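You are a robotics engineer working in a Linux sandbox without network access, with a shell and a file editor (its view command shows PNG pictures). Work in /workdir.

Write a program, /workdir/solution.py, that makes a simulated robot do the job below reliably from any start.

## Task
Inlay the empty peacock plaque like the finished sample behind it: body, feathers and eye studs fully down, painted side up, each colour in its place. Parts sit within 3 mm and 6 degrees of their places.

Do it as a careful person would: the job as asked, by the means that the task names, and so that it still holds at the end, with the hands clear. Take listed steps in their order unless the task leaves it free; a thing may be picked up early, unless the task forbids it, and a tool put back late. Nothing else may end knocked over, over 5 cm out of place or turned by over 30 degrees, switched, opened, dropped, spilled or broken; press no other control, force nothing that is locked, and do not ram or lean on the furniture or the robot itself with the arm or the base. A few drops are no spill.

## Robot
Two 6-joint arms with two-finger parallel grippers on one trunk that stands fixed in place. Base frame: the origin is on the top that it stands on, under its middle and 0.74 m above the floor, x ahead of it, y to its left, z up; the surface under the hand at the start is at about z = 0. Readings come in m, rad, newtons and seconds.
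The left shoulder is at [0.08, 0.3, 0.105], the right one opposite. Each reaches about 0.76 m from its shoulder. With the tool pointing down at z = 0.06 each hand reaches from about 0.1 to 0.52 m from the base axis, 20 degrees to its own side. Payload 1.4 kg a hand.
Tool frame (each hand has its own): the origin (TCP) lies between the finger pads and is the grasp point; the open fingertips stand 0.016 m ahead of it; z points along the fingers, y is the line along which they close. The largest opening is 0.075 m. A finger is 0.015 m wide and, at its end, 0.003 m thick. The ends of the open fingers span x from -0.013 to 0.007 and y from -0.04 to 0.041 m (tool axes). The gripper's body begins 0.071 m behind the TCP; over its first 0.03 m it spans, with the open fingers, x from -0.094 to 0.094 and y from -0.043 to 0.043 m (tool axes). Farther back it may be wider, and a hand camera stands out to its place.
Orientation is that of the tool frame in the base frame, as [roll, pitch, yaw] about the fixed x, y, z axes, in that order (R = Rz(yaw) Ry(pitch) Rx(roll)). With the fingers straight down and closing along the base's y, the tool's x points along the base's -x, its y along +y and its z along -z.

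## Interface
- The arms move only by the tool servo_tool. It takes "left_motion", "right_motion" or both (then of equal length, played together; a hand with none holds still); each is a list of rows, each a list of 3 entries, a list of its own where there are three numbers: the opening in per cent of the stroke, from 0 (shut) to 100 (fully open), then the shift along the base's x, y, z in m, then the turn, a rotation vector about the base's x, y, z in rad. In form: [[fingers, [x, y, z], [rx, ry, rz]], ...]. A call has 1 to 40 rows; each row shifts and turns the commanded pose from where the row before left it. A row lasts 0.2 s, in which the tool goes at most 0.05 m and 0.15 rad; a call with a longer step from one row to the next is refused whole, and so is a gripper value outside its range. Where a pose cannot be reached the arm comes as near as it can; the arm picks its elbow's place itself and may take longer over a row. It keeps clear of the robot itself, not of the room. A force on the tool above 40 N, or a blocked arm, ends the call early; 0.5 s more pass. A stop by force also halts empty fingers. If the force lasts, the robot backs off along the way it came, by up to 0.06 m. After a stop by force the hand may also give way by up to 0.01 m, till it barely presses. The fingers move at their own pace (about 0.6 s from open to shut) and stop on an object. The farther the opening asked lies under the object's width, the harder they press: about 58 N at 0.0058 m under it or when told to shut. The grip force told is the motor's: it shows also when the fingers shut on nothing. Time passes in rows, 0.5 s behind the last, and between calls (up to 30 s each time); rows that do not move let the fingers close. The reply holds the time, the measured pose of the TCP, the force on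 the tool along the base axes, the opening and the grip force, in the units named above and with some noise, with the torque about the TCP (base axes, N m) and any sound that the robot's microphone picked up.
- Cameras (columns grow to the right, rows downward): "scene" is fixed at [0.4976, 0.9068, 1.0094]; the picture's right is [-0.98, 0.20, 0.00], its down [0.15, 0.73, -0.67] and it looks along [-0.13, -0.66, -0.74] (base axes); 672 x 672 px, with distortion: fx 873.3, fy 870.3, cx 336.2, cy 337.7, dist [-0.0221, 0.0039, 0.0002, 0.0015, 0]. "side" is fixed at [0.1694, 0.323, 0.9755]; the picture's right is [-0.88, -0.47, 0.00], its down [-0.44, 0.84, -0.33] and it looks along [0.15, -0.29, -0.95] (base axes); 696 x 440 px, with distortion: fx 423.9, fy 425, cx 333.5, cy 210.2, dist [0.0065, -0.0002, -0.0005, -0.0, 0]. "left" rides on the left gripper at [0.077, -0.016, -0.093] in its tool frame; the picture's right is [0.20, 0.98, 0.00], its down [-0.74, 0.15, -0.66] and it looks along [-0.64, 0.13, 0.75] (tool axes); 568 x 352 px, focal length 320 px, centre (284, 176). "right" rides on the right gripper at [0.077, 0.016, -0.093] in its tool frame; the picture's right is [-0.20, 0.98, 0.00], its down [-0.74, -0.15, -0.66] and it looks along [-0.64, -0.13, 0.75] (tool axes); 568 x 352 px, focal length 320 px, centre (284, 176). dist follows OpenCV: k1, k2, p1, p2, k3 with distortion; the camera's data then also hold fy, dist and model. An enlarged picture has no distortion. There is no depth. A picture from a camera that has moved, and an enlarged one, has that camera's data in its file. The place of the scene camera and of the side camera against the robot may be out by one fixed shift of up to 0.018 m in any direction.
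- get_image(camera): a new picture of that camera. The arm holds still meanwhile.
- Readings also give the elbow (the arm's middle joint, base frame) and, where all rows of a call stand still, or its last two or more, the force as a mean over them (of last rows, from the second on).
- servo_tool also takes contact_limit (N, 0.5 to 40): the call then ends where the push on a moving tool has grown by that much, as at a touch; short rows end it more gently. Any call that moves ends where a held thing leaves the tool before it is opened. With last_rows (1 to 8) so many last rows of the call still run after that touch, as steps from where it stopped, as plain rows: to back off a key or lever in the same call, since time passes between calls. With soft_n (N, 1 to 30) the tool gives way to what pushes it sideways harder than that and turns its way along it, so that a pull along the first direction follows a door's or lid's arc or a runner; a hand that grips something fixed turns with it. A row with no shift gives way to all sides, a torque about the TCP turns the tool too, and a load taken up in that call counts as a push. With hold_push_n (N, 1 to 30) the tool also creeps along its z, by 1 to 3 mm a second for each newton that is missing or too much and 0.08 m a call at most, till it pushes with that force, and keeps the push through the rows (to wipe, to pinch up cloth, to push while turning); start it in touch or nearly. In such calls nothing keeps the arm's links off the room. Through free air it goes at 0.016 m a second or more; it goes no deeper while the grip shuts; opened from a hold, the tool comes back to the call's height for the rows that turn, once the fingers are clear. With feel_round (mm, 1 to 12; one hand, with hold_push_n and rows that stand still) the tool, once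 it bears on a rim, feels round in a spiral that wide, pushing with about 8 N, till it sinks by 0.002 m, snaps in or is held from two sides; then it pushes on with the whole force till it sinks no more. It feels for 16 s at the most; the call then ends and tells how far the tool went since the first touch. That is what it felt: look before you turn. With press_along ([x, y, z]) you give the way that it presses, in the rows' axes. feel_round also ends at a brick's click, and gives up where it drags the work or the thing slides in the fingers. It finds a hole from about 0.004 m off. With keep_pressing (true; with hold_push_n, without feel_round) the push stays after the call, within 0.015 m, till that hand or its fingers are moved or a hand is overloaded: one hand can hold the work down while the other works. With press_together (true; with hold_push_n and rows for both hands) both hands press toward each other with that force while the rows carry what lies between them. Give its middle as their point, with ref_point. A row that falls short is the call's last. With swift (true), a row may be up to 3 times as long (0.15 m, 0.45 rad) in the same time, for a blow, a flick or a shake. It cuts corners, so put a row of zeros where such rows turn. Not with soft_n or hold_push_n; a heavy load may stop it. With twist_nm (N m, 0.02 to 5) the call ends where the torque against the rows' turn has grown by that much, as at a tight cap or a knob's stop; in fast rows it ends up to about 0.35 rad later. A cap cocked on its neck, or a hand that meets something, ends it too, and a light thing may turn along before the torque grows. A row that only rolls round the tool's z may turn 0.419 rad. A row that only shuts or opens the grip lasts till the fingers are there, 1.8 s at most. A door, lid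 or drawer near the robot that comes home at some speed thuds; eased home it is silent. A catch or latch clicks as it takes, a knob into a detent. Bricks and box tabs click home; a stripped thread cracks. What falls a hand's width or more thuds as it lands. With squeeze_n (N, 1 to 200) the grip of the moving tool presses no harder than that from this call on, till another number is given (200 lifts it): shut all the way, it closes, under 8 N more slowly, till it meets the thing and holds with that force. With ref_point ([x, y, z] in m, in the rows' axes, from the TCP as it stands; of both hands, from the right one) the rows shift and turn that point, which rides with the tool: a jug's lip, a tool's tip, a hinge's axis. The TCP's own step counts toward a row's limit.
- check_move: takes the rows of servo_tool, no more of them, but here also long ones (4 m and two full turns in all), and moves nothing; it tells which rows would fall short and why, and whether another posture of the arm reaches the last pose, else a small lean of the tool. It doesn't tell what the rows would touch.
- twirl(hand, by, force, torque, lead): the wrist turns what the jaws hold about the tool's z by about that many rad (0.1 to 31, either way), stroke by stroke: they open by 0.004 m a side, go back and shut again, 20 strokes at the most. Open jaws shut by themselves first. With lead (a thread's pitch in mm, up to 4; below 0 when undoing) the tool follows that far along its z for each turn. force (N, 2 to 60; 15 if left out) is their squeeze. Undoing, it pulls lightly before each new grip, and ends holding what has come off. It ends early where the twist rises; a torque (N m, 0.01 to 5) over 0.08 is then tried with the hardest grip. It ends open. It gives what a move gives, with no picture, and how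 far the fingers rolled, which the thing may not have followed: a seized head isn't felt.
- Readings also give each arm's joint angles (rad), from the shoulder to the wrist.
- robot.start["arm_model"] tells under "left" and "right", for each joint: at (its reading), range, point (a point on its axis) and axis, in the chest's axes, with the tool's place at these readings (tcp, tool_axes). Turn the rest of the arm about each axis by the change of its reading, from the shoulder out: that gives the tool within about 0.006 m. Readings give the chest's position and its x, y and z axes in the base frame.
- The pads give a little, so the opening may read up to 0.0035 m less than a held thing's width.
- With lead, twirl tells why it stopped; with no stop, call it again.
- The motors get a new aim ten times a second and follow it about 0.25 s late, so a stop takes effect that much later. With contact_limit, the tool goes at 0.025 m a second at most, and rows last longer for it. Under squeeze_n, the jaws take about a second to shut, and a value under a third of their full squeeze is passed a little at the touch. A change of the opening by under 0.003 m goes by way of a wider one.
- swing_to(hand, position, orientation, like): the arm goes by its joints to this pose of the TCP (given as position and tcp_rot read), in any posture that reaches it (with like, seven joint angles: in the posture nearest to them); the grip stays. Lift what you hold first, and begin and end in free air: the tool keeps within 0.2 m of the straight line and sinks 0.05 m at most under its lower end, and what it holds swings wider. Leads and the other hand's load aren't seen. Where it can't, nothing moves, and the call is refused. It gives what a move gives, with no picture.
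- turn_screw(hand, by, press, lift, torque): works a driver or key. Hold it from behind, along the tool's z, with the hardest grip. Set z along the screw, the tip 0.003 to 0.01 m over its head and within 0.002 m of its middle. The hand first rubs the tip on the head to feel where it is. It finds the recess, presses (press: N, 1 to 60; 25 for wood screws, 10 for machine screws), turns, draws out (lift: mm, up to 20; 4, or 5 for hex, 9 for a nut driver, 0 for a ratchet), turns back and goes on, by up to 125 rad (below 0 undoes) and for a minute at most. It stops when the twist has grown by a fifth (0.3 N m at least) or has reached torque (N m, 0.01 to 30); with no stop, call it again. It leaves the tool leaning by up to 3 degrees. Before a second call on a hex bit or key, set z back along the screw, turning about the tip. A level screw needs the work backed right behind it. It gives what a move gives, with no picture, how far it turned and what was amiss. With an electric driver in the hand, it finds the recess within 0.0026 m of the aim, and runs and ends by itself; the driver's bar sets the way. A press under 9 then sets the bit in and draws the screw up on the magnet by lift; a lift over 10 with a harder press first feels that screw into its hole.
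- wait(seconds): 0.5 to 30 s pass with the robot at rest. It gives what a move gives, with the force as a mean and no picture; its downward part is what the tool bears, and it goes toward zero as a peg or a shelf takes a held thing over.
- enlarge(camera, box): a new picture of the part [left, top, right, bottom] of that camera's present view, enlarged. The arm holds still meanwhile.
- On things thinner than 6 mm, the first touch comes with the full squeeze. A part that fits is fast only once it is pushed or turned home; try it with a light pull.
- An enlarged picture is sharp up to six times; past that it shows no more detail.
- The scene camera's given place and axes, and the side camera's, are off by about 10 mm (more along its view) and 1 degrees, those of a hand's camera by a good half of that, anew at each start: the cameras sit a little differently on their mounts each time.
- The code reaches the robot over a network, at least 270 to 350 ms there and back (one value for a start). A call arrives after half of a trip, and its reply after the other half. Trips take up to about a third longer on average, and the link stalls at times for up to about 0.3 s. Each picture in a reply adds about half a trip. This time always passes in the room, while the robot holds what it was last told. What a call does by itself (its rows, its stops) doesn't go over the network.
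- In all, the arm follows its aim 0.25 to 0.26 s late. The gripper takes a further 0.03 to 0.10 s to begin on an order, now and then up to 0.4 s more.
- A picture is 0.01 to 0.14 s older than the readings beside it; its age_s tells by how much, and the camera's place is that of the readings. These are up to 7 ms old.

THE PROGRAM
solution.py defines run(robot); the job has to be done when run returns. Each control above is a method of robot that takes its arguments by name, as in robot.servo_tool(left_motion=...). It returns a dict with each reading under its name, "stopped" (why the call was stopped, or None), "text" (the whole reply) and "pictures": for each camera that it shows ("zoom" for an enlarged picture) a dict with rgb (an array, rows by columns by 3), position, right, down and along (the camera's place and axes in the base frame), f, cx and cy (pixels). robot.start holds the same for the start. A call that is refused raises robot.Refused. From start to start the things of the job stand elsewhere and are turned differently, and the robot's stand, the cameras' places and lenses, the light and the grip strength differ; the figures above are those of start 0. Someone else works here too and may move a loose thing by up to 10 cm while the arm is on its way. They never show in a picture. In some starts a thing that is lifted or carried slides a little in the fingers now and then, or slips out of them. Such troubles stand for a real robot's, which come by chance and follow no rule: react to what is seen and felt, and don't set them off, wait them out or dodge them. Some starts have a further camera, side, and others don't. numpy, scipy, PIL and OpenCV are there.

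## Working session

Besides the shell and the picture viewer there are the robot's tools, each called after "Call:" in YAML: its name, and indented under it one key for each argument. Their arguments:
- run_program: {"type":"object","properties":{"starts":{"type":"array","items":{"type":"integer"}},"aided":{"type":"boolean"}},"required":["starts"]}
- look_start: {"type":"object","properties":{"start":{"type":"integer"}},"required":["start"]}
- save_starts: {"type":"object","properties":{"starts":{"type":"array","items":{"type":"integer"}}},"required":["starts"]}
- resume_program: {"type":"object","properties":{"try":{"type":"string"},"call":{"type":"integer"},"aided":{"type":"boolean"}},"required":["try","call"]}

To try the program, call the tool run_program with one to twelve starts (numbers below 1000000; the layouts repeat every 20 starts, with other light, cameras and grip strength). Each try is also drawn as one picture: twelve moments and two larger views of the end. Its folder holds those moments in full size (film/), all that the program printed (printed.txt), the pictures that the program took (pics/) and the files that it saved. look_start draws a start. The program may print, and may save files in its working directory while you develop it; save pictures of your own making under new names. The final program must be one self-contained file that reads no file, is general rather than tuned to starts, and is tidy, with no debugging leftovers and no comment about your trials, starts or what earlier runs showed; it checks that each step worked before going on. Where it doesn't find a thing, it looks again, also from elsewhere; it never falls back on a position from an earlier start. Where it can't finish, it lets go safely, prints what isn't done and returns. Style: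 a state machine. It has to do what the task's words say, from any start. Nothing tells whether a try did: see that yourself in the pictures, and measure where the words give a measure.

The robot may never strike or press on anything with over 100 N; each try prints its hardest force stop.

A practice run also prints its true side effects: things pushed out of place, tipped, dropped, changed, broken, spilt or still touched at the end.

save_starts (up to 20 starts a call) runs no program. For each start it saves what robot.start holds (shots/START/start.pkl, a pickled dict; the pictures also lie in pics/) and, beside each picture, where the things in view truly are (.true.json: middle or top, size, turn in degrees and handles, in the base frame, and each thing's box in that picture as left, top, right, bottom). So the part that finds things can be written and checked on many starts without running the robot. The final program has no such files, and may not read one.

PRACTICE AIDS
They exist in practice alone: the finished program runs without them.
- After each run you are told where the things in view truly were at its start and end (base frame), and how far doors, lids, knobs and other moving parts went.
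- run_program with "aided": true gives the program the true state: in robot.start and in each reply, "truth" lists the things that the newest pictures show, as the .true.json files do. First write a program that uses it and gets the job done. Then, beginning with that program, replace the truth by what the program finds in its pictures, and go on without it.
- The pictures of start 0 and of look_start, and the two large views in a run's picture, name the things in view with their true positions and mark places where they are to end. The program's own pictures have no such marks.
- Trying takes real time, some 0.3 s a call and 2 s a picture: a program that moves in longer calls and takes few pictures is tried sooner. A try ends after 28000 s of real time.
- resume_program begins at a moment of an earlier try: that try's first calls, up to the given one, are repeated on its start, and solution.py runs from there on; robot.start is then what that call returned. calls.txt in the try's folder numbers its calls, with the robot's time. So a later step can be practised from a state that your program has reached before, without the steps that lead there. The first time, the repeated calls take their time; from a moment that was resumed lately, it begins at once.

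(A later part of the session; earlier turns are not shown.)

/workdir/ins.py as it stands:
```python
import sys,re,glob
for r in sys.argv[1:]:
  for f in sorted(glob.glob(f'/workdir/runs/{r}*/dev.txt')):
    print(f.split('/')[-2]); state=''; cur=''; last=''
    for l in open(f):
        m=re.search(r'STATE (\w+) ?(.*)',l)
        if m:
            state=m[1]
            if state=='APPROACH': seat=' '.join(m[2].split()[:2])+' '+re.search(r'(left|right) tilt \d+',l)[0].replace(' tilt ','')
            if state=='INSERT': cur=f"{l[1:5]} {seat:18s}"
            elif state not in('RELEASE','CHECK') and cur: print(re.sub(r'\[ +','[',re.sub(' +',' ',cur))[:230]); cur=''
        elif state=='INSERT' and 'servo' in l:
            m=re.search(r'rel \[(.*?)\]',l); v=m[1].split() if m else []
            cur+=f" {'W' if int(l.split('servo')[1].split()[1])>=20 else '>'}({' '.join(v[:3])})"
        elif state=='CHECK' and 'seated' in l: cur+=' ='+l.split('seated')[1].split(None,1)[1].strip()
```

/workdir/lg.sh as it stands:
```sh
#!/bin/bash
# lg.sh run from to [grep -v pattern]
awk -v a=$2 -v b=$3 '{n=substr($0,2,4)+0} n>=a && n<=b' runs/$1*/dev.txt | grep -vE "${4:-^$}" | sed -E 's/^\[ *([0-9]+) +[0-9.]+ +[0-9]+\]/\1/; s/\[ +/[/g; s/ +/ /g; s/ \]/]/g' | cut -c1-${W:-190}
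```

View /workdir/runs/013_start126/film.png

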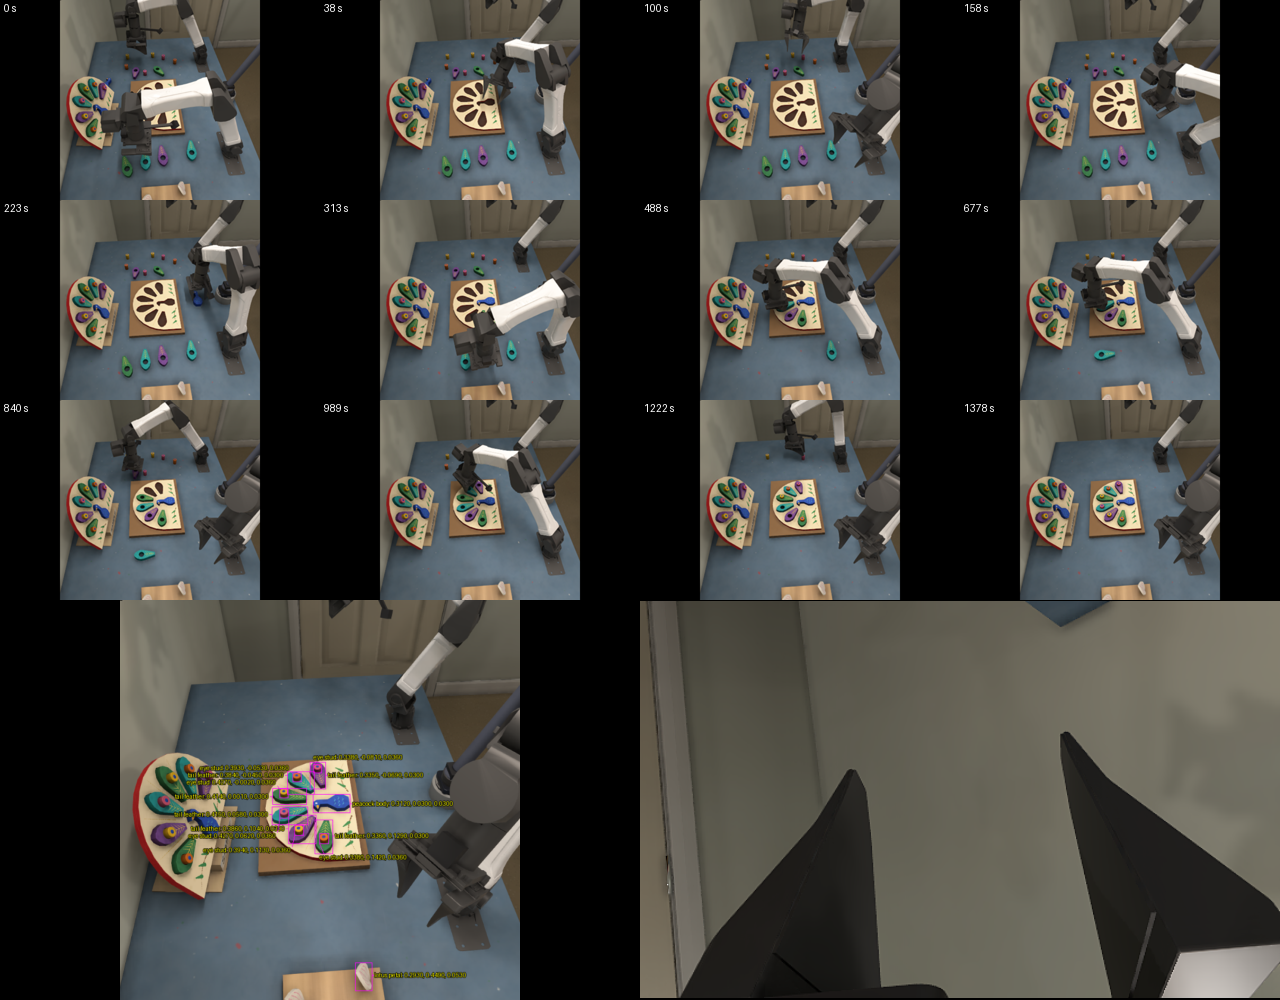

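```bash
cd /workdir && python3 ins.py 013 | cut -c1-215
```

```text
013_start121
 86 the body right20 >(-0.3 1.3 7.3) >(0.8 0. 6.2) W(-0.2 0.5 4.7) =[-1. 0.1 0.3 1.6 1.8 0.8] True s0.91 n144
 110 feather 6 left0 >(0.7 0.1 9.6) >(0.7 0.5 2.5) >(0.1 1. 0.9) =[-0.4 -0.3 0.4 -1.5 0.6 -0.1] True s0.91 n170
 133 feather 1 left0 >(0. -1.2 10.1) >(0.3 0.6 2.5) >(-0.5 0.1 2.1) =[-0.3 -0.1 0. -1.8 0.8 0.1] True s0.79 n158
 167 feather 2 left22 >(1.2 -1.4 10.5) >(-0.1 0.6 3.) >(-0.3 -0.5 -0.5) =[-0.2 -0.3 -0.2 -0.3 1. -0.5] True s0.90 n128
 186 feather 3 left8 >(1.9 -1.3 12.5) >(-0.1 0.4 2.3) >(0.3 0. 2.1) =[0.7 0.3 -0.7 0.8 0.6 -0.8] True s0.85 n145
 233 feather 4 left8 >(1.9 0.2 12.2) >(-0.5 -0.4 3.1) >(-0.8 -0.3 1.2) =[-0.8 -0.2 0.4 -0.3 1.3 -0.6] True s0.84 n156
 256 feather 5 left0 >(0.8 0.9 10.2) >(-0.2 -0.5 1.4) >(-0.6 -0.3 -0.8) =[-0.8 -0.3 -0.5 0.1 0.4 -0.8] True s0.91 n156
 280 stud 1 left10 >(1. -0.2 22.1) >(0.3 -0.4 14.5) W(2. 0.4 5.3) =[-0.1 -0.6 0.4 0.1 0.2 -0.2] True s0.87 n40
 301 stud 2 left0 >(0.9 0.8 21.3) >(0.1 0.5 14.1) W(0. 0.3 6.) =[0.5 0.7 -0.6 0. -0.4 -0.1] True s0.88 n44
 320 stud 3 left0 >(1.1 0.2 22.3) >(0.5 0.2 15.) W(0.5 0.7 2.2) =[-0.2 -0.1 0.1 -0.2 0.2 -0. ] True s0.92 n47
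 362 stud 4 left0 >(0.1 -0.7 22.) >(-0.8 -1.1 16.2) W(-1.8 0.1 11.5) W(-1.4 -0.2 0.5) =[-0.2 0.6 0.5 0.3 0.5 0. ] True s0.98 n47
 388 stud 5 right22 >(-1.6 -0.1 16.2) >(0.5 0. 14.8) W(1.5 1.1 2.4) =[0.2 0.5 0. 0.4 0.1 -0. ] True s0.98 n47
 411 stud 6 right10 >(-0. 0.1 21.7) >(-0.4 -0.1 15.5) W(-0.6 0.7 1.6) =[0.1 0.1 0.1 -0.8 -0.6 -0.1] True s0.96 n50
013_start123
 91 the body right8 >(0.3 -0.5 8.4) >(-0. -0.1 1.9) >(0.4 -0.3 -0.5) =[0.2 0.6 -0.3 0.1 0.5 0. ] True s0.87 n123
 114 feather 6 right0 >(0.7 -0.7 8.) >(-1.8 0.3 5.2) W(-1.1 -2.2 -0.1) =[-0.2 0. -1.2 0.3 0.2 0.3] True s0.93 n161
 150 feather 5 left8 >(1.3 -0. 10.8) >(0.3 -0.2 3.6) >(0.4 -1. 3.8) =[-0.3 -0.3 0. -0.1 0.4 -0.5] True s0.92 n131
 174 feather 1 left0 >(0.2 -0.8 10.6) >(-0.4 -0.5 1.9) >(-0.4 -1. 1.3) =[-0.4 -0.5 0.2 -2. 0.9 0.2] True s0.91 n164
 199 feather 2 left0 >(0.8 -1.3 11.1) >(0.3 -0.7 2.8) >(0.5 -1. 2.5) =[-0.7 -1. -0.1 -2. 1.1 -0.4] True s0.97 n150
 220 feather 3 left8 >(-0.3 0.3 8.5) >(0.3 -0.9 6.) W(-0.1 1.4 0.3) =[-0.2 0.6 -0.7 0.7 0.6 -0.1] True s0.98 n134
 245 feather 4 left16 >(0.4 -0.2 10.1) >(1.3 -0. 4.3) W(0.9 -0.5 2.9) =[-1.1 -0.1 -0.1 -0.3 0.6 -0.3] True s0.89 n119
 284 stud 1 left0 >(-0.8 -0.6 22.9) >(-0.5 0.8 14.4) W(-0.6 0.3 3.7) =[0.3 -0.5 -0.4 0.6 -0.1 -0. ] True s0.90 n38
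 324 stud 2 left0 >(0.5 -1. 20.2) >(-0.5 0.4 14.4) W(-0.3 -0.6 3.7) =[0.4 0.6 -0.1 0.4 -0.8 -0. ] True s0.96 n43
 367 stud 3 left0 >(0.7 -0.6 20.1) >(0.4 0.2 13.8) W(0.2 0.4 4.) =[-0.1 0.2 -0.4 -0.5 0. -0. ] True s0.89 n41
 392 stud 4 right10 >(-0.9 0.4 22.3) >(0.4 0. 12.7) W(-1.4 0.6 2.5) =[-0.5 0.1 0.6 -0.7 0.8 0. ] True s0.94 n51
 416 stud 6 right0 >(-0.2 -0.2 20.4) >(-0.6 0.4 14.6) W(-0.7 0.1 1.3) =[-0.3 -0. -0. 0. 0.4 0. ] True s0.96 n49
 441 stud 5 right0 >(-0.4 -0.6 19.4) >(-0.5 0.2 15.8) W(-0.5 -0.3 0.3) =[0.3 0.2 -0.8 -0.5 -0.3 -0. ] True s0.98 n46
013_start126
 89 the body left0 >(0.9 -0.8 11.4) >(-0. 0.6 1.2) >(0.8 0.6 0.2) =[0.3 0.1 -0.3 0.8 0.3 0.2] True s0.89 n143
 110 feather 1 left0 >(-0.2 -0.5 9.) >(0. -0.1 3.) >(0.7 -0.4 2.5) =[0.8 0.2 0.1 0. -0.8 -0.2] True s0.90 n161
 129 feather 2 left0 >(0.2 -1.1 8.8) >(0.5 -0.6 3.9) >(0.2 -0.8 1.9) =[-0.6 0.8 0. 1.4 4.2 -1. ] False s0.89 n136
 154 feather 2 left8 >(0.3 -0.5 10.9) >(0.2 -0.1 3.4) >(0.4 -0.9 2.5) =[-0.1 0.7 -0.8 0.2 0.6 0.3] True s0.82 n121
 180 feather 3 left8 >(-0.7 0.3 6.2) >(-0.1 -0.3 4.2) W(-0.5 -1.5 3.6) >(-0.6 -1.7 2.8) >(-1. -2.1 2.8) >(-1.3 -3.3 3.5) >(-0.6 1.3 14.2)
 190 feather 3 left8 >(-0.1 0.1 7.3) >(-0.1 -0.3 3.3) >(0. -0.9 2.8) >(-0.1 -1.4 2.6) >(-0.3 -1.5 2.7) >(-0. -1.4 2.8) >(-1.1 0. 12.5)
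 199 feather 3 left8 >(0.9 -1.2 11.4) >(-0.5 0.3 2.8) >(-0.5 -0.1 2.5) >(-0.5 -0.5 2.7) >(-0.4 -0.8 2.5) >(0.7 -1.7 4.5) >(-1.2 0. 11.3)
 208 feather 3 left8 >(-0. 0. 8.7) >(1. -0.9 3.8) >(1.3 -1.2 2.7) >(0.9 -1.6 2.5) >(1.3 -1.3 2.4) >(1.1 -1.2 4.) >(0.3 -0.6 12.8)
 239 feather 3 left8 >(0.6 -0.7 10.) >(0.9 -0.3 3.8) >(0.6 -0.5 3.4) >(0.7 -0.7 3.) >(0.3 -1. 2.9) >(0.8 -1. 3.2) >(-0.1 -0.6 12.)
 251 feather 3 left8 >(1.3 -2. 11.4) >(-0.5 -0.1 3.2) >(-1. -0.8 3.) >(-0.9 -0.8 2.9) >(-0.7 -0.8 2.7) >(-0.2 -1.4 4.6) >(-0.1 -1.1 12.5)
 261 feather 3 left8 >(-0. 0.1 7.6) >(0.2 0.3 3.5) >(-0.2 -0.4 2.9) >(0.3 -0.2 2.6) >(0.7 0.1 2.5) >(0.9 -0.1 2.9) >(0.1 1.2 12.7)
 270 feather 3 left8 >(-0.7 0.4 6.6) >(0.9 -1.2 5.) W(0.2 -0.5 3.5) >(-0.2 -1.7 2.9) >(0. -1.8 2.9) >(-0.4 -1.7 3.3) >(-0.1 0. 13.8)
 300 feather 3 left8 >(0.2 -0.7 9.4) >(0.9 0.7 4.4) W(1.1 0.9 1.6) =[0.4 1.1 -1.6 1.9 -0.2 -0.6] True s0.98 n120
 325 feather 4 right16 >(0.9 -0.7 9.4) >(-0.8 -0. 1.7) >(-0.7 0.3 -0.) =[-1.4 0.7 0.4 1.3 1.4 0.1] True s0.98 n127
 345 feather 6 right0 >(-1. 1.2 11.2) >(-0.3 0.3 3.) >(-0.5 0.2 1.7) =[-0.3 0.1 -0. -0.8 -0.9 0.3] True s0.91 n159
 368 feather 5 left16 >(0.8 0.2 9.2) >(0.7 -0.2 7.) W(3.8 -1.4 6.8) W(6.8 -2.5 7.1) W(8.8 -3.5 7.5) >(9.9 -4.6 7.8) >(-1.8 -0.4 10.7)
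 382 feather 5 left16 >(0.7 0.2 10.3) >(0.5 -0.1 9.1) W(0.4 -0.2 9.6) W(-2.3 1.6 5.9) W(-4. 2.2 3.4) >(-4. 2.2 3.5) >(-1.1 -0.5 13.8)
 395 feather 5 left16 >(1. 0.5 11.2) >(-0.8 0.4 0.9) >(-0.6 1. 0.3) =[0. 0. -0.5 0.1 0.6 -0.3] True s0.84 n109
 417 stud 1 right22 >(-0.4 0.2 20.5) >(-0.2 0.1 11.2) W(0.5 0.1 2.7) =[0. -0.3 0.5 0.6 -0.4 -0. ] True s0.98 n51
 440 stud 6 right0 >(-0.5 0.2 20.5) >(-0.1 0.5 12.6) W(0.5 1. 2.7) =[0.1 0.6 -0.1 0.2 0.4 0.1] True s0.93 n41
 461 stud 5 right0 >(0.3 0.3 21.7) >(0.4 -0.8 15.3) W(1.3 -0.7 0.3) =[0.7 -0.5 -0.9 -0.2 -0.6 -0.1] True s0.88 n45
 481 stud 4 right10 >(-0.3 0.4 20.4) >(-0.3 0.4 13.8) W(-0.7 -0.1 3.4) =[-0.1 -0.5 -0.7 -0.2 -1. 0. ] True s0.98 n42
 512 stud 3 right10 >(-0.8 -0.5 20.5) >(0.5 0.6 10.2) W(-1.2 -0.6 2.) =[0.3 -0.5 -0.3 -0.7 -1.1 -0.4] True s1.00 n48
 536 stud 2 right20 >(1.8 -0.5 17.6) >(-1.5 0.5 20.9) W(0.9 -0.2 16.) W(0.2 2.2 4.5) =[0.5 -2.3 0.1 -4.7 0.3 0.2] True s0.98 n40
013_start129
 66 the body right16 >(0. 0.1 8.8) >(0.4 0.2 6.9) W(-0.2 -0.3 1.4) =[-0.5 0.2 0.1 -0.1 0.3 -0.2] True s0.93 n143
 87 feather 6 left0 >(1.1 0.2 10.9) >(-1. -0.3 0.8) >(-1. -0.5 0.3) =[-0.2 -0.4 0.1 -1.7 0.7 -0.2] True s0.89 n154
 110 feather 1 left0 >(-0.1 -0.6 10.7) >(-0.3 -1.1 2.5) >(-1.1 -0.8 2.1) =[-0.6 0.2 -0.2 -0.2 0.7 0.1] True s0.95 n153
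 133 feather 2 left22 >(-0.1 -1. 10.5) >(0.3 -0.2 6.4) W(-1.4 2.6 1.9) =[-0.3 0.4 -0.3 -0.2 0.7 -0.2] True s0.85 n135
 152 feather 3 left0 >(0.3 -0.5 9.3) >(0.4 -0.2 4.9) W(0.6 -1. 2.9) =[-0.2 0.2 -0.8 -0.5 0.2 0.5] True s0.90 n151
 178 feather 4 right20 >(-0. -0. 8.7) >(0.7 0.1 5.8) W(0.7 -1.4 7.1) W(-0.5 -3. 7.7) W(-1.1 -4.8 8.6) >(-1.4 -5.5 12.) >(-0.3 0.2 14.6)
 188 feather 4 right20 >(-0.1 -0.7 8.1) >(0.2 0.7 4.6) W(0.6 -0.2 4.) W(-0.8 -1.6 3.8) >(-1.5 -1.3 1.1) =[0.5 -0.6 2.1 -0.6 -0.7 -0.4] True s0.88 n184
 234 feather 5 left0 >(0.4 0. 10.1) >(0.3 -0.7 3.1) >(-0.4 -0.6 0.2) =[1.2 0.1 -1.5 3.2 0.2 -1.4] True s0.85 n126
 259 stud 1 left10 >(0.4 0.2 22.3) >(-0.1 0.1 14.7) W(0.9 0.3 3.7) =[-0.3 0.7 0. -0.3 0.5 0. ] True s0.91 n50
 281 stud 2 left10 >(-0.2 1.7 23.) >(0.1 -0.3 14.) W(-0. 0.4 4.8) =[0.1 -0.3 -0.1 0.3 -0.1 -0.1] True s0.98 n44
 319 stud 3 left0 >(-0.1 -0.6 22.6) >(0.2 -0. 13.1) W(0.6 0.8 0.8) =[0.3 0.2 0.3 1. -0.3 0.1] True s0.92 n46
 371 stud 4 left10 >(-1. -0.4 21.9) >(-0.1 -0.5 13.7) W(-0.6 -0.5 5.6) =[0.3 0.1 0.6 1.3 -1. 0.2] True s0.81 n48
 394 stud 5 right10 >(-0.2 0. 17.8) >(-0.3 0.1 12.9) W(-1.2 0.8 -0.1) =[-1. 0.9 -0.1 0.6 2.2 -0. ] True s0.85 n40
 414 stud 6 right0 >(0.2 0.3 20.2) >(-0.3 -0.2 14.2) W(-0.3 0.4 3.5) =[-0.4 0.8 0.1 0.3 0.9 0. ] True s0.91 n40
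```

```bash
cd /workdir && W=170 ./lg.sh 013_start121 141 150;  W=170 ./lg.sh 013_start123 122 129; W=170 ./lg.sh 013_start129 333 346
```

```text
141 servo l 20 g75 [12.7 -377.5 -14.5] [-4.1 -21.1 -142.1] -> [346.2 -84.2 84.3] F [-2.4 3.2 -1.4] gap 56.2 
142 look l x1.0 q [-54. 43. -36. -23. -3. -13.]
142 det purple [362.1 -95.5 3.4 -1. -0.1 -62.1] q154 
142 det pink [427.7 -102.1 1.5 -0.1 0.3 0.] q56 
142 det yellow [244.2 -134.7 0.6 -0.1 -0. -0.] q72 
142 det yellow [618. -158.3 0.2 0. 0.1 0.] q76 
142 fit approach purple [361.8 -95.1 3.9 -1.3 -0.1 -62.2] moved [-0.4 -0.1 0.4 -0.3 -0.2 -0.1] s0.84 n173
142 STATE GRIP 
143 servo l 9 g75 [4.6 -17.5 -35.1] [-0.3 0.3 -0.1] -> [351.7 -103.9 47.8] F [-1.6 2.4 -1.7] gap 56.2 
144 servo l 8 g75 [-0.8 1.7 1.1] [-0. 0.1 0.4] -> [351.7 -103.1 47.5] F [0.1 -0.9 -0.3] gap 56.2 
145 servo l 8 g75 [-0.6 0.8 1.] [-0. -0.2 0.1] -> [350.4 -102.7 48.1] F [-2.5 3.1 -2.] gap 56.2 
146 servo l 5 g75 [0.3 1. -18.9] [0. -0. 0.] -> [352.7 -106.6 40.7] F [2.4 -4.2 2.5] gap 56.2 
146 PRINT grip: the fingers met something
146 STATE RECOVER 
147 servo l 6 g75 [0. 0. 0.] [0. 0. 0.] -> [352.6 -106.6 40.7] F [2.1 -3.4 3.4] gap 56.2 
148 servo l 3 g86 [0. 0. 0.] [0. 0. 0.] -> [352.9 -106.2 40.8] F [1.5 -3.1 3.6] gap 64.4 {'squeeze_n': 30.0} 
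149 servo l 6 g86 [0.1 -0.1 55.] [-0. -0. -0.] -> [350.1 -100.8 88.1] F [2.1 -3.3 -0.6] gap 64.4 
150 servo l 2 g86 [2.3 -4.4 6.1] [-0.9 -0.6 -0.1] -> [352.1 -105.5 94.6] F [-2.5 2. -0.6] gap 64.4 
150 STATE SEARCH 
122 servo r 19 g64 [-80.8 -400.1 218.] [24.9 -41.4 -126.8] -> [252. -424.1 320.4] F [1.1 1. 1.2] gap 48.0 
123 servo l 11 g75 [196.5 -63.3 -216.7] [-33.2 23.1 58.8] -> [425.4 355.7 85.7] F [1.3 1.4 1.3] gap 56.1 
124 look l x1.0 q [12. 24. -6. -15. 7. 88.]
124 det green [531. 367.8 -1.7 0.3 0.5 67.] q134 
124 det teal [428.3 362.4 -2.3 0.2 0.2 99.] q133 
124 det purple [338. 379.1 -1.3 0.2 0. 66.8] q223 
124 fit approach teal [428.1 362.6 -2.6 0.6 0.4 99.] moved [0.3 0.1 -0.4 0.3 -0.1 -0.] s0.83 n153
124 STATE GRIP 
125 servo l 10 g75 [-9.3 10.1 -42.2] [-0. 0.9 1.4] -> [418.1 368.6 40.7] F [1.8 0.5 0.3] gap 56.1 
126 servo l 8 g75 [-1.6 -2.3 2.2] [-0.2 -0.1 -0.] -> [416.2 366.9 42.3] F [-1.7 -0.1 -1.6] gap 56.1 
127 servo l 5 g75 [-0.2 -1.2 -18.8] [0.1 -0.1 0.2] -> [417.2 366.7 34.5] F [2.8 0.6 6.7] gap 55.9 
127 PRINT grip: the fingers met something
127 STATE RECOVER 
128 servo l 6 g75 [0. 0. 0.] [0. 0. 0.] -> [417.4 366.7 34.5] F [3.2 0.5 6.5] gap 55.9 
129 servo l 3 g85 [0. 0. 0.] [0. 0. 0.] -> [417.1 366.3 34.] F [-1.9 0.2 5.2] gap 63.8 {'squeeze_n': 30.0} 
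333 look r x1.0 q [16. 45. -35. -8. -18. 71.]
333 det pink [424.9 -286.9 -2.3 0. 0.4 -0.] q79 
333 det yellow [500.2 -295.8 -0.9 0.4 -0.2 0.] q69 
333 fit approach yellow [500.3 -295.7 -1.8 0.7 -0.4 -0.] moved [0.1 0.1 -0.9 0.3 -0.2 0.] s0.68 n49
333 STATE GRIP 
334 servo r 10 g45 [3.8 -22.4 -36.5] [1.2 0.5 -0.8] -> [509.9 -293.2 54.5] F [-0.5 0. -0.7] gap 34.3 
335 servo r 4 g45 [-0. -0. -16.7] [-0.3 -0.9 0.5] -> [509.7 -293.1 37.5] F [3.6 0.9 0.4] gap 34.3 
336 servo r 3 g0 [0. 0. 0.] [0. 0. 0.] -> [509.5 -293.8 37.7] F [1.4 0.8 -0.4] gap 18.5 {'squeeze_n': 30.0} 
337 servo r 4 g0 [-0.3 -0.1 20.] [0. 0. 0.] -> [508.5 -293.9 55.4] F [-0.6 -0.1 -0.9] gap 18.5 
337 STATE CARRY 
338 servo r 3 g0 [-0.6 -0.1 38.2] [0. -0. 0.] -> [508.7 -293.6 95.8] F [-2.5 -1.3 -0.5] gap 18.5 
339 servo r 18 g0 [-87.7 398.2 2.4] [-1.6 -2.4 73.8] -> [424.6 106.2 102.3] F [-3.1 -5.5 -2.3] gap 18.5 
340 servo r 9 g0 [-3.6 -1.6 -9.3] [-1.5 1.2 0.6] -> [417.6 102.3 89.6] F [1.8 3.2 0.7] gap 18.5 
341 servo r 8 g0 [2.7 1.9 2.7] [0.8 -0.5 -0.4] -> [421.2 104.4 91.4] F [2.8 6. 2.5] gap 18.5 
341 STATE ALIGN 
342 look r x2.1 q [58. 58. -59. -8. -17. 104.]
342 fit sight_held yellow [413.8 96.9 46.1 -0.4 -0.2 73.9] moved [0. -0.2 -1.1 -0.5 -0.1 0.] s0.95 n41
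342 fit sight_seat green [414.7 99.8 21.6 -1.1 -0.6 -15.7] moved [-0.4 2.9 1.6 -1. -0.7 0.5] s0.79 n92
342 PRINT align: a pose is out of reach
342 STATE RECOVER 
343 servo r 6 g0 [0. 0. 0.] [0. 0. 0.] -> [421. 104.4 91.1] F [1.5 2.5 -0.2] gap 18.5 
344 servo r 2 g0 [-0. -0. 1.8] [0. 0. -0.] -> [420.6 104.2 93.7] F [-1.8 -2. -0.9] gap 18.5 
345 servo r 2 g0 [0.2 -0. 17.9] [2.1 -2. -0.1] -> [420.2 104.7 111.7] F [6.2 9.5 3.2] gap 18.5 
345 STATE CARRY 
346 servo r 2 g0 [0. -0. -0.] [0. 0. 0.] -> [420.2 103.8 109.9] F [1.4 3.3 0.9] gap 18.5 
```

```bash
cd /workdir && cat shot.py | head -40; W=170 ./lg.sh 013_start123 129 139; W=170 ./lg.sh 013_start126 176 186; grep -E "calib|finger" runs/013_start123/dev.txt | head -12 | cut -c1-220
```

```text
"""Rebuild a View (and the room's parts) from ov/NNNN.pkl"""
from off import *
import glob
def shot(run,n):
    d=pickle.load(open(glob.glob(f'/workdir/runs/{run}*/ov/{n:04d}.pkl')[0],'rb'))
    a=FakeArm(d['side']); a.offsets,a.mount,a.white,a.calibrated=d['offsets'],d['mount'],d['white'],d['calibrated']
    v=View.__new__(View); v.arm=a; v.gap=d['gap']; v.rgb=d['rgb'] if 'rgb' in d else cv2.imdecode(d['png'],1); v.size=np.array(v.rgb.shape[1::-1]); v.focal=d['focal']; v.middle=d['middle']; v.reading=d['reading']; v.scale=v.focal/FOCAL; v.robot=d['robot']; v.refresh()
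    return v,d
def sheet(run,ns,name,cols=2,size=None):
    ims=[cv2.imread(glob.glob(f'/workdir/runs/{run}*/ov/{n:04d}.jpg')[0])[...,::-1] for n in ns]
    save(name,montage(ims,cols,size))
if __name__=='__main__':
    import sys
    ns=list(map(int,sys.argv[3:])); sheet(sys.argv[1],ns,sys.argv[2]+'.png',1 if len(ns)==1 else 2,None if len(ns)<3 else (710,440))
129 servo l 3 g85 [0. 0. 0.] [0. 0. 0.] -> [417.1 366.3 34.] F [-1.9 0.2 5.2] gap 63.8 {'squeeze_n': 30.0} 
130 servo l 6 g85 [0.2 0.1 54.9] [0. -0. 0.] -> [416. 364.5 74.7] F [-0.5 -0.1 -1.] gap 63.8 
130 STATE SEARCH 
131 servo l 9 g100 [-21.6 27.1 128.] [-39.3 -23.4 29.4] -> [396. 393.1 205.8] F [1.5 0.8 0.4] gap 74.8 
132 look l x1.0 q [39. 9. 1. -12. -38. 93.]
132 det green [531.7 370.6 -1.6 0.2 0. 67.1] q230 
132 det teal [462.5 416.8 -2.6 -0.5 -0.9 99.1] q144 
132 det purple [338.1 380.2 -2.4 0.5 0.3 64.8] q122 
132 STATE CHOOSE missing {} known 13
132 STATE APPROACH feather 5 teal at [462.5 416.8 -2.6 -0.5 -0.9 99.1] seat left tilt 8 cost 1.0 goal [396.4 -12.4 20. 0. 0. -49.8]
133 servo l 8 g75 [53.8 18.8 -128.] [39.7 22.2 -28.] -> [447.2 410.7 80.4] F [-7. -2.1 -2.5] gap 55.9 
134 look l x1.0 q [19. 31. -16. -14. 7. 84.]
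134 det teal [460.5 416.1 -2.6 0.5 0.3 99.] q119 
134 det purple [337.2 380. -1.5 0.3 -0.1 67.] q166 
134 fit approach teal [460.3 416.5 -3.2 1. 0.4 98.8] moved [0.4 0.2 -0.6 0.4 -0.3 -0.2] s0.83 n134
134 STATE GRIP 
135 servo l 9 g75 [0.5 8.6 -37.3] [0.5 1.9 -1.2] -> [449.3 419.2 42.] F [-1.2 0.3 -0.1] gap 55.9 
136 servo l 8 g75 [-1.3 0.1 0.9] [-0.3 0.1 0.5] -> [447.5 419.3 42.8] F [0.1 -0.6 -0.4] gap 55.9 
137 servo l 5 g75 [0.1 -0.1 -19.7] [-0. -0.2 0.] -> [448.4 419.9 26.3] F [0.4 -0.2 0.2] gap 55.9 
138 servo l 8 g75 [-0.8 -0.7 -3.2] [-0.2 0.3 0.1] -> [446.3 419.5 19.6] F [0. 0.5 0.2] gap 55.9 
139 servo l 3 g0 [0. 0. 0.] [0. 0. 0.] -> [446.8 419.6 20.9] F [1. 0.6 0.9] gap 40.3 {'squeeze_n': 30.0} 
176 servo l 10 g0 [-3.6 1.2 1.1] [-2.1 1.2 0.] -> [422.1 61.6 59.7] F [-1. 0.7 0.4] gap 40.2 rel [0.4 -0.5 15.3 -0.1 -0.1 -0.4] tips 8.1 
177 look l x1.0 q [-32. 42. -28. -17. 6. 48.]
177 fit sight_held teal [430.2 58.1 36.6 0.3 -0.3 15.4] moved [-0.2 0.1 0.1 0.3 0.1 0.] s0.78 n111
177 fit sight_seat cream [322.1 27.4 28.2 0.2 -0. -0.4] moved [-0.9 0.5 0.2 0.2 -0. 0.] s0.90 n92
178 servo l 8 g0 [0.1 -0.5 -2.] [-0.1 0.2 0.3] -> [422.2 60.4 57.8] F [-0.6 -0.7 0.2] gap 40.0 rel [-0.1 -0.7 14.1 -0.2 -0. 0.2] tips 7.9 
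179 servo l 8 g0 [-0. 0.6 -0.1] [0.2 0.1 -0.2] -> [420.6 61.6 54.3] F [-1.3 1.3 0.] gap 40.0 rel [-1.5 1. 10.5 0.3 0.3 -0.] tips 7.9 
180 servo l 8 g0 [0.9 -0.3 2.] [-0.1 -0.2 0.] -> [422.5 61. 57.7] F [0.7 -1. 0.5] gap 40.0 rel [0.3 -0.1 14. 0.2 0.1 0.] tips 7.9 
180 STATE INSERT 
181 servo l 5 g0 [-0.3 0.1 -6.] [-0.1 -0.1 -0.] -> [421.5 61.2 49.9] F [1.6 -1.6 0.4] gap 40.0 rel [-0.7 0.3 6.2 0. 0.1 -0.] tips 7.9 
182 servo l 8 g0 [0.7 -0.1 -4.2] [-0. -0.1 0.] -> [422.1 60.8 47.9] F [1.4 -1.4 0.3] gap 40.0 rel [-0.1 -0.3 4.2 -0.1 -0. -0.] tips 7.9 
183 servo l 36 g0 [-2. 0.9 -4.6] [0.4 0.7 -0.] -> [421.9 59.8 47.2] F [-2.5 0.7 -0.5] gap 40.0 rel [-0.5 -1.5 3.6 -0.7 -0.3 -0.] tips 7.9 
184 servo l 16 g0 [-0.3 -1. -4.3] [-0.5 -0.4 0.] -> [421.8 59.7 46.3] F [-7.1 5. 0.] gap 40.0 rel [-0.6 -1.7 2.8 -1.2 -0.3 0.2] tips 7.9 
185 servo l 15 g0 [-0.1 -0.1 -0.1] [-0.5 -0.2 0.2] -> [421.3 59.4 46.2] F [-4.6 3.2 0.9] gap 40.0 rel [-1. -2.1 2.8 -1.7 -0.7 0.3] tips 7.9 
186 servo l 3 g0 [0.9 -1.5 7.7] [-0.8 -1.1 0.1] -> [421.3 58.3 46.8] F [-3.7 3.5 -0.9] gap 40.0 rel [-1.3 -3.3 3.5 -2. -0.7 0.1] tips 7.9 
[  30   77.1   83]     fit fit_fingers dark [239.8   6.4 225.  -48.1 133.9 -24.3] moved [-0.4 -0.1  2.2 -0.2  0.  -0. ] s0.84 n255
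[  30   77.1   83]     fit fit_fingers dark [ 331.    63.5  172.2 -157.6   28.4  -62.5] moved [ 0.1 -0.   0.4  0.2 -0.1 -0.7] s0.79 n286
[ 127  322.3  360] PRINT grip: the fingers met something
```

```bash
cd /workdir && cat src/f_arm.py src/b_kinematics.py
```

```text
# --------------------------------------------------------------------------------- motion

SQUEEZE = 30.0     # newtons
SHAKE = np.outer([1, -0.8, 0.6, -0.4, 0.2, 0, 0], [3 * MM, 3 * MM, 4 * MM, 0.015, 0.015, 0.02])
PARKED = np.array([0.6, -0.45, -0.05, -0.25, 0.0, 0.0])


class Setback(Exception):
    """A step did not work out."""


class Arm(Kinematics):
    """One arm with its gripper and camera. Every move starts from the latest readings.

    The joints are springs with friction. A dying shake at the end of a move frees them, so that
    the tool comes to rest close to its command; a command beyond an obstacle presses gently.
    """

    def __init__(self, robot, name, side):
        super().__init__(side)
        self.robot, self.name = robot, name
        self.white, self.calibrated = np.ones(3), False
        self.parked = PARKED * [side, 1, 1, 1, 1, 1]
        self.opening = STROKE
        self.lead = np.zeros(6)     # of the command over the tool, since the tool last stood free
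        self.refused = []
        self.partner = None
        self.note(robot.start)

    def note(self, reply):
        self.told = shift(*reply[f"{self.name}_position"])
        self.told[:3, :3] = Rotation.from_euler("xyz", reply[f"{self.name}_tcp_rot"]).as_matrix()
        self.gap = reply[f"{self.name}_finger_gap"]

    @property
    def posture(self):
        return self.joints(self.told) + self.offsets

    @property
    def pose(self):
        return self.tool(self.posture)

    def balls(self):
        links = self.links(self.posture)
        return np.vstack([link_balls(links), placed(links[-1], hand_balls(self, self.gap))[::2]])

    def rows(self, path, reach, twist):
        """Rows that lead from the present pose along a path of postures, no longer than given."""
        poses = np.concatenate([self.told[None], self.tool(path - self.offsets)])
        steps = vector_of(inv(poses[:-1]) @ poses[1:])
        lengths = np.maximum(norm(steps[:, :3], axis=1) / reach, norm(steps[:, 3:], axis=1) / twist)
        marks = np.concatenate([[0], np.cumsum(lengths + 1e-9)])
        stops = np.interp(np.linspace(0, marks[-1], math.ceil(marks[-1]) + 1), marks, np.arange(len(marks)))
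        index = np.minimum(np.int32(stops), len(steps) - 1)
        stops = poses[index] @ pose_of(steps[index] * (stops - index)[:, None])
        return self.detour(np.cumsum(change(stops[:-1], stops[1:]), 0))

    def detour(self, offsets):
        """Rows through the given shifts and turns from the commanded pose, in base axes."""
        steps = np.diff(offsets, axis=0, prepend=np.zeros((1, 6)))
        return [[100 * self.opening / STROKE, step[:3].tolist(), step[3:].tolist()] for step in steps]

    def still(self, count):
        return self.detour(np.zeros((count, 6)))

    def lift(self, height, pace=3 * MM):
        """Rows that raise the command, or lower it."""
        return self.detour(np.linspace(0, [0, 0, height, 0, 0, 0], 1 + math.ceil(abs(height) / pace))[1:])

    def bearing(self, drop, overtravel):
        """Rows that lower the tool by the drop and then have it press straight down, by so much overtravel."""
        offset = overtravel * self.give(self.posture) - [0, 0, drop, 0, 0, 0] - self.lead
        return self.detour(np.linspace(0, offset, 2 + int(norm(offset[:3]) / (3 * MM)))[1:])

    def servo(self, rows, **options):
        for first in range(0, len(rows), 40):
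            batch, before = rows[first:first + 40], self.told
            try:
                reply = self.robot.servo_tool(**{f"{self.name}_motion": batch}, **options)
            except self.robot.Refused as refusal:
                raise Setback(f"the {self.name} arm refused a move: {refusal}") from refusal
            self.note(reply)
            self.lead += np.sum([move + spin for _, move, spin in batch], 0) - change(before, self.told)
            reason = reply["stopped"] or next((key for key in reply if "out of reach" in key), None)
            if reason:
                raise Setback(f"the {self.name} arm was stopped: {reason}")

    def follow(self, path, pace=0.04, then=None):
        """Follow a path of postures at the given length of row, and then play further rows."""
        if not np.isfinite(path).all():
            raise Setback("a pose is out of reach")
        self.servo(self.rows(path, pace, min(0.135, 4 * pace)) + (then or self.still(1)))

    def line_to(self, pose):
        return self.joints(between(self.pose, pose, np.linspace(0, 1, 9)[1:]))

    def move_to(self, pose, tolerance=6 * MM, pace=0.02):
        """Go straight to a pose through free air, and make up for what the soft joints fall short."""
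        for share in (1, 0.8, 0.6, 0.6):
            goal = between(self.pose, pose, share)
            self.follow(self.line_to(goal), pace, self.detour(SHAKE) if tolerance < 3 * MM else None)
            error = change(pose, self.pose)
            if max(norm(error[:2]), 0.4 * abs(error[2]), 0.06 * norm(error[3:])) < tolerance:
                break
        self.lead = np.zeros(6)

    def can_follow(self, path):
        """Ask the robot whether the path keeps clear of its own body."""
        for reach in (0.08, 0.2, 0.5):
            rows = self.rows(path, reach, 3 * reach)
            if len(rows) <= 40:
                break
        return "fall short" not in self.robot.check_move(**{f"{self.name}_motion": rows})["text"]

    def set_opening(self, opening):
        self.opening = min(opening, STROKE)
        self.servo(self.still(3), squeeze_n=SQUEEZE)

    def look(self, points=None):
        """Take a picture; given points, enlarge the part of it around them."""
        if points is None:
            picture = self.robot.get_image(camera=self.name)["pictures"][self.name]
        else:
            local = apply(inv(self.pose @ self.mount), points)
            pixels = local[:, :2] / np.maximum(local[:, 2:], 0.02) * FOCAL + PICTURE / 2
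            half = PICTURE / 2 * np.clip((np.ptp(pixels, axis=0) / PICTURE).max(), 0.25, 0.95)
            middle = np.clip((pixels.min(0) + pixels.max(0)) / 2, half, PICTURE - half)
            box = [round(value) for value in (*(middle - half), *(middle + half))]
            picture = self.robot.enlarge(camera=self.name, box=box)["pictures"]["zoom"]
        view = View(self, picture, self.gap)
        view.robot = np.vstack([self.partner.balls(), link_balls(self.links(self.posture))[:6]])
        return view


# ----------------------------------------------------------------------------- kinematics

STROKE = 75 * MM
JOINT_LOW = np.array([-2.58, -1.53, -1.08, -3.1, -1.53, -2.05])
JOINT_HIGH = np.array([2.58, 2.05, 1.48, -0.035, 1.53, 2.05])
STIFFNESS = np.array([80, 80, 80, 20, 20, 10])     # of the joints, in N m per radian
UPPER_ARM, FOREARM, WRIST_DROP = 0.264, (0.245, 0.06), 0.074
WRIST_TO_TCP = shift(0.044, 0, 0.1663)
POINTING_DOWN = turn("y", math.pi)


class Kinematics:
    """One arm's chain and hand camera, with the calibration that corrects their readings.

    Joints are counted from the posture with the upper arm upright and the tool pointing down.
    """

    def __init__(self, side):
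        self.side = side
        self.foot = np.array([0.06, 0.3 * side, 0.105])
        self.told_mount = np.array([[0.2030 * side, -0.7386, -0.6428, 0.0774],
                                    [0.9792, 0.1531 * side, 0.1333 * side, -0.016 * side],
                                    [0.0, -0.6565, 0.7543, -0.0931], [0, 0, 0, 1]])
        self.told_mount = pose_of(vector_of(self.told_mount))
        self.offsets = np.zeros(6)
        self.mount = self.told_mount

    def links(self, joints):
        """Frames of the shoulder, the elbow, the wrist's two bends and the tool."""
        q = np.moveaxis(np.asarray(joints, float), -1, 0)
        shoulder = shift(*self.foot) @ turn("z", q[0]) @ shift(0.02) @ turn("y", q[1])
        elbow = shoulder @ shift(0, 0, UPPER_ARM) @ turn("y", q[2])
        pitch = elbow @ shift(FOREARM[0], 0, FOREARM[1]) @ turn("y", q[3])
        swing = pitch @ shift(0, 0, -WRIST_DROP) @ turn("x", q[4])
        return shoulder, elbow, pitch, swing, swing @ turn("z", q[5]) @ POINTING_DOWN @ WRIST_TO_TCP

    def tool(self, joints):
        return self.links(joints)[-1]

    def joints(self, tool):
        """Elbow-up joint angles for tool poses; NaN where the arm is too short."""
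        wrist = tool @ inv(WRIST_TO_TCP)
        x, y, z = np.moveaxis(wrist[..., :3, 3] - self.foot, -1, 0)
        bearing = np.arctan2(y, x)
        local = turn("z", -bearing) @ wrist
        swing = np.arcsin(np.clip(local[..., 1, 2], -1, 1))
        pitch = np.arctan2(-local[..., 0, 2], -local[..., 2, 2])
        out = np.hypot(x, y) - 0.02 + WRIST_DROP * np.sin(pitch)
        up = z + WRIST_DROP * np.cos(pitch)
        forearm = math.hypot(*FOREARM)
        cosine = (out ** 2 + up ** 2 - UPPER_ARM ** 2 - forearm ** 2) / (2 * UPPER_ARM * forearm)
        bend = np.arccos(np.where(np.abs(cosine) <= 1, cosine, np.nan))
        shoulder = np.arctan2(out, up) - np.arctan2(forearm * np.sin(bend), UPPER_ARM + forearm * np.cos(bend))
        elbow = bend - math.atan2(*FOREARM)
        rest = turn("x", -swing) @ turn("y", -pitch) @ local @ POINTING_DOWN
        roll = np.arctan2(rest[..., 1, 0], rest[..., 0, 0])
        return np.stack([bearing, shoulder, elbow, pitch - shoulder - elbow, swing, roll], -1)

    def give(self, joints):
        """Shift and turn with which the tool yields to a vertical force, per metre that it sinks."""
        tool = self.tool(joints)
        levers = (self.tool(joints + 1e-4 * np.eye(6))[:, 2, 3] - tool[2, 3]) / 1e-4
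        yielded = change(tool, self.tool(joints - levers / STIFFNESS))
        return yielded / -yielded[2]

    def slack(self, joints):
        """Least distance of any joint from its stop, by truth or by reading; negative if beyond."""
        both = np.stack([joints, joints - self.offsets])
        room = np.minimum(both - JOINT_LOW, JOINT_HIGH - both).min(0).min(-1)
        return np.nan_to_num(room, nan=-1.0)
```

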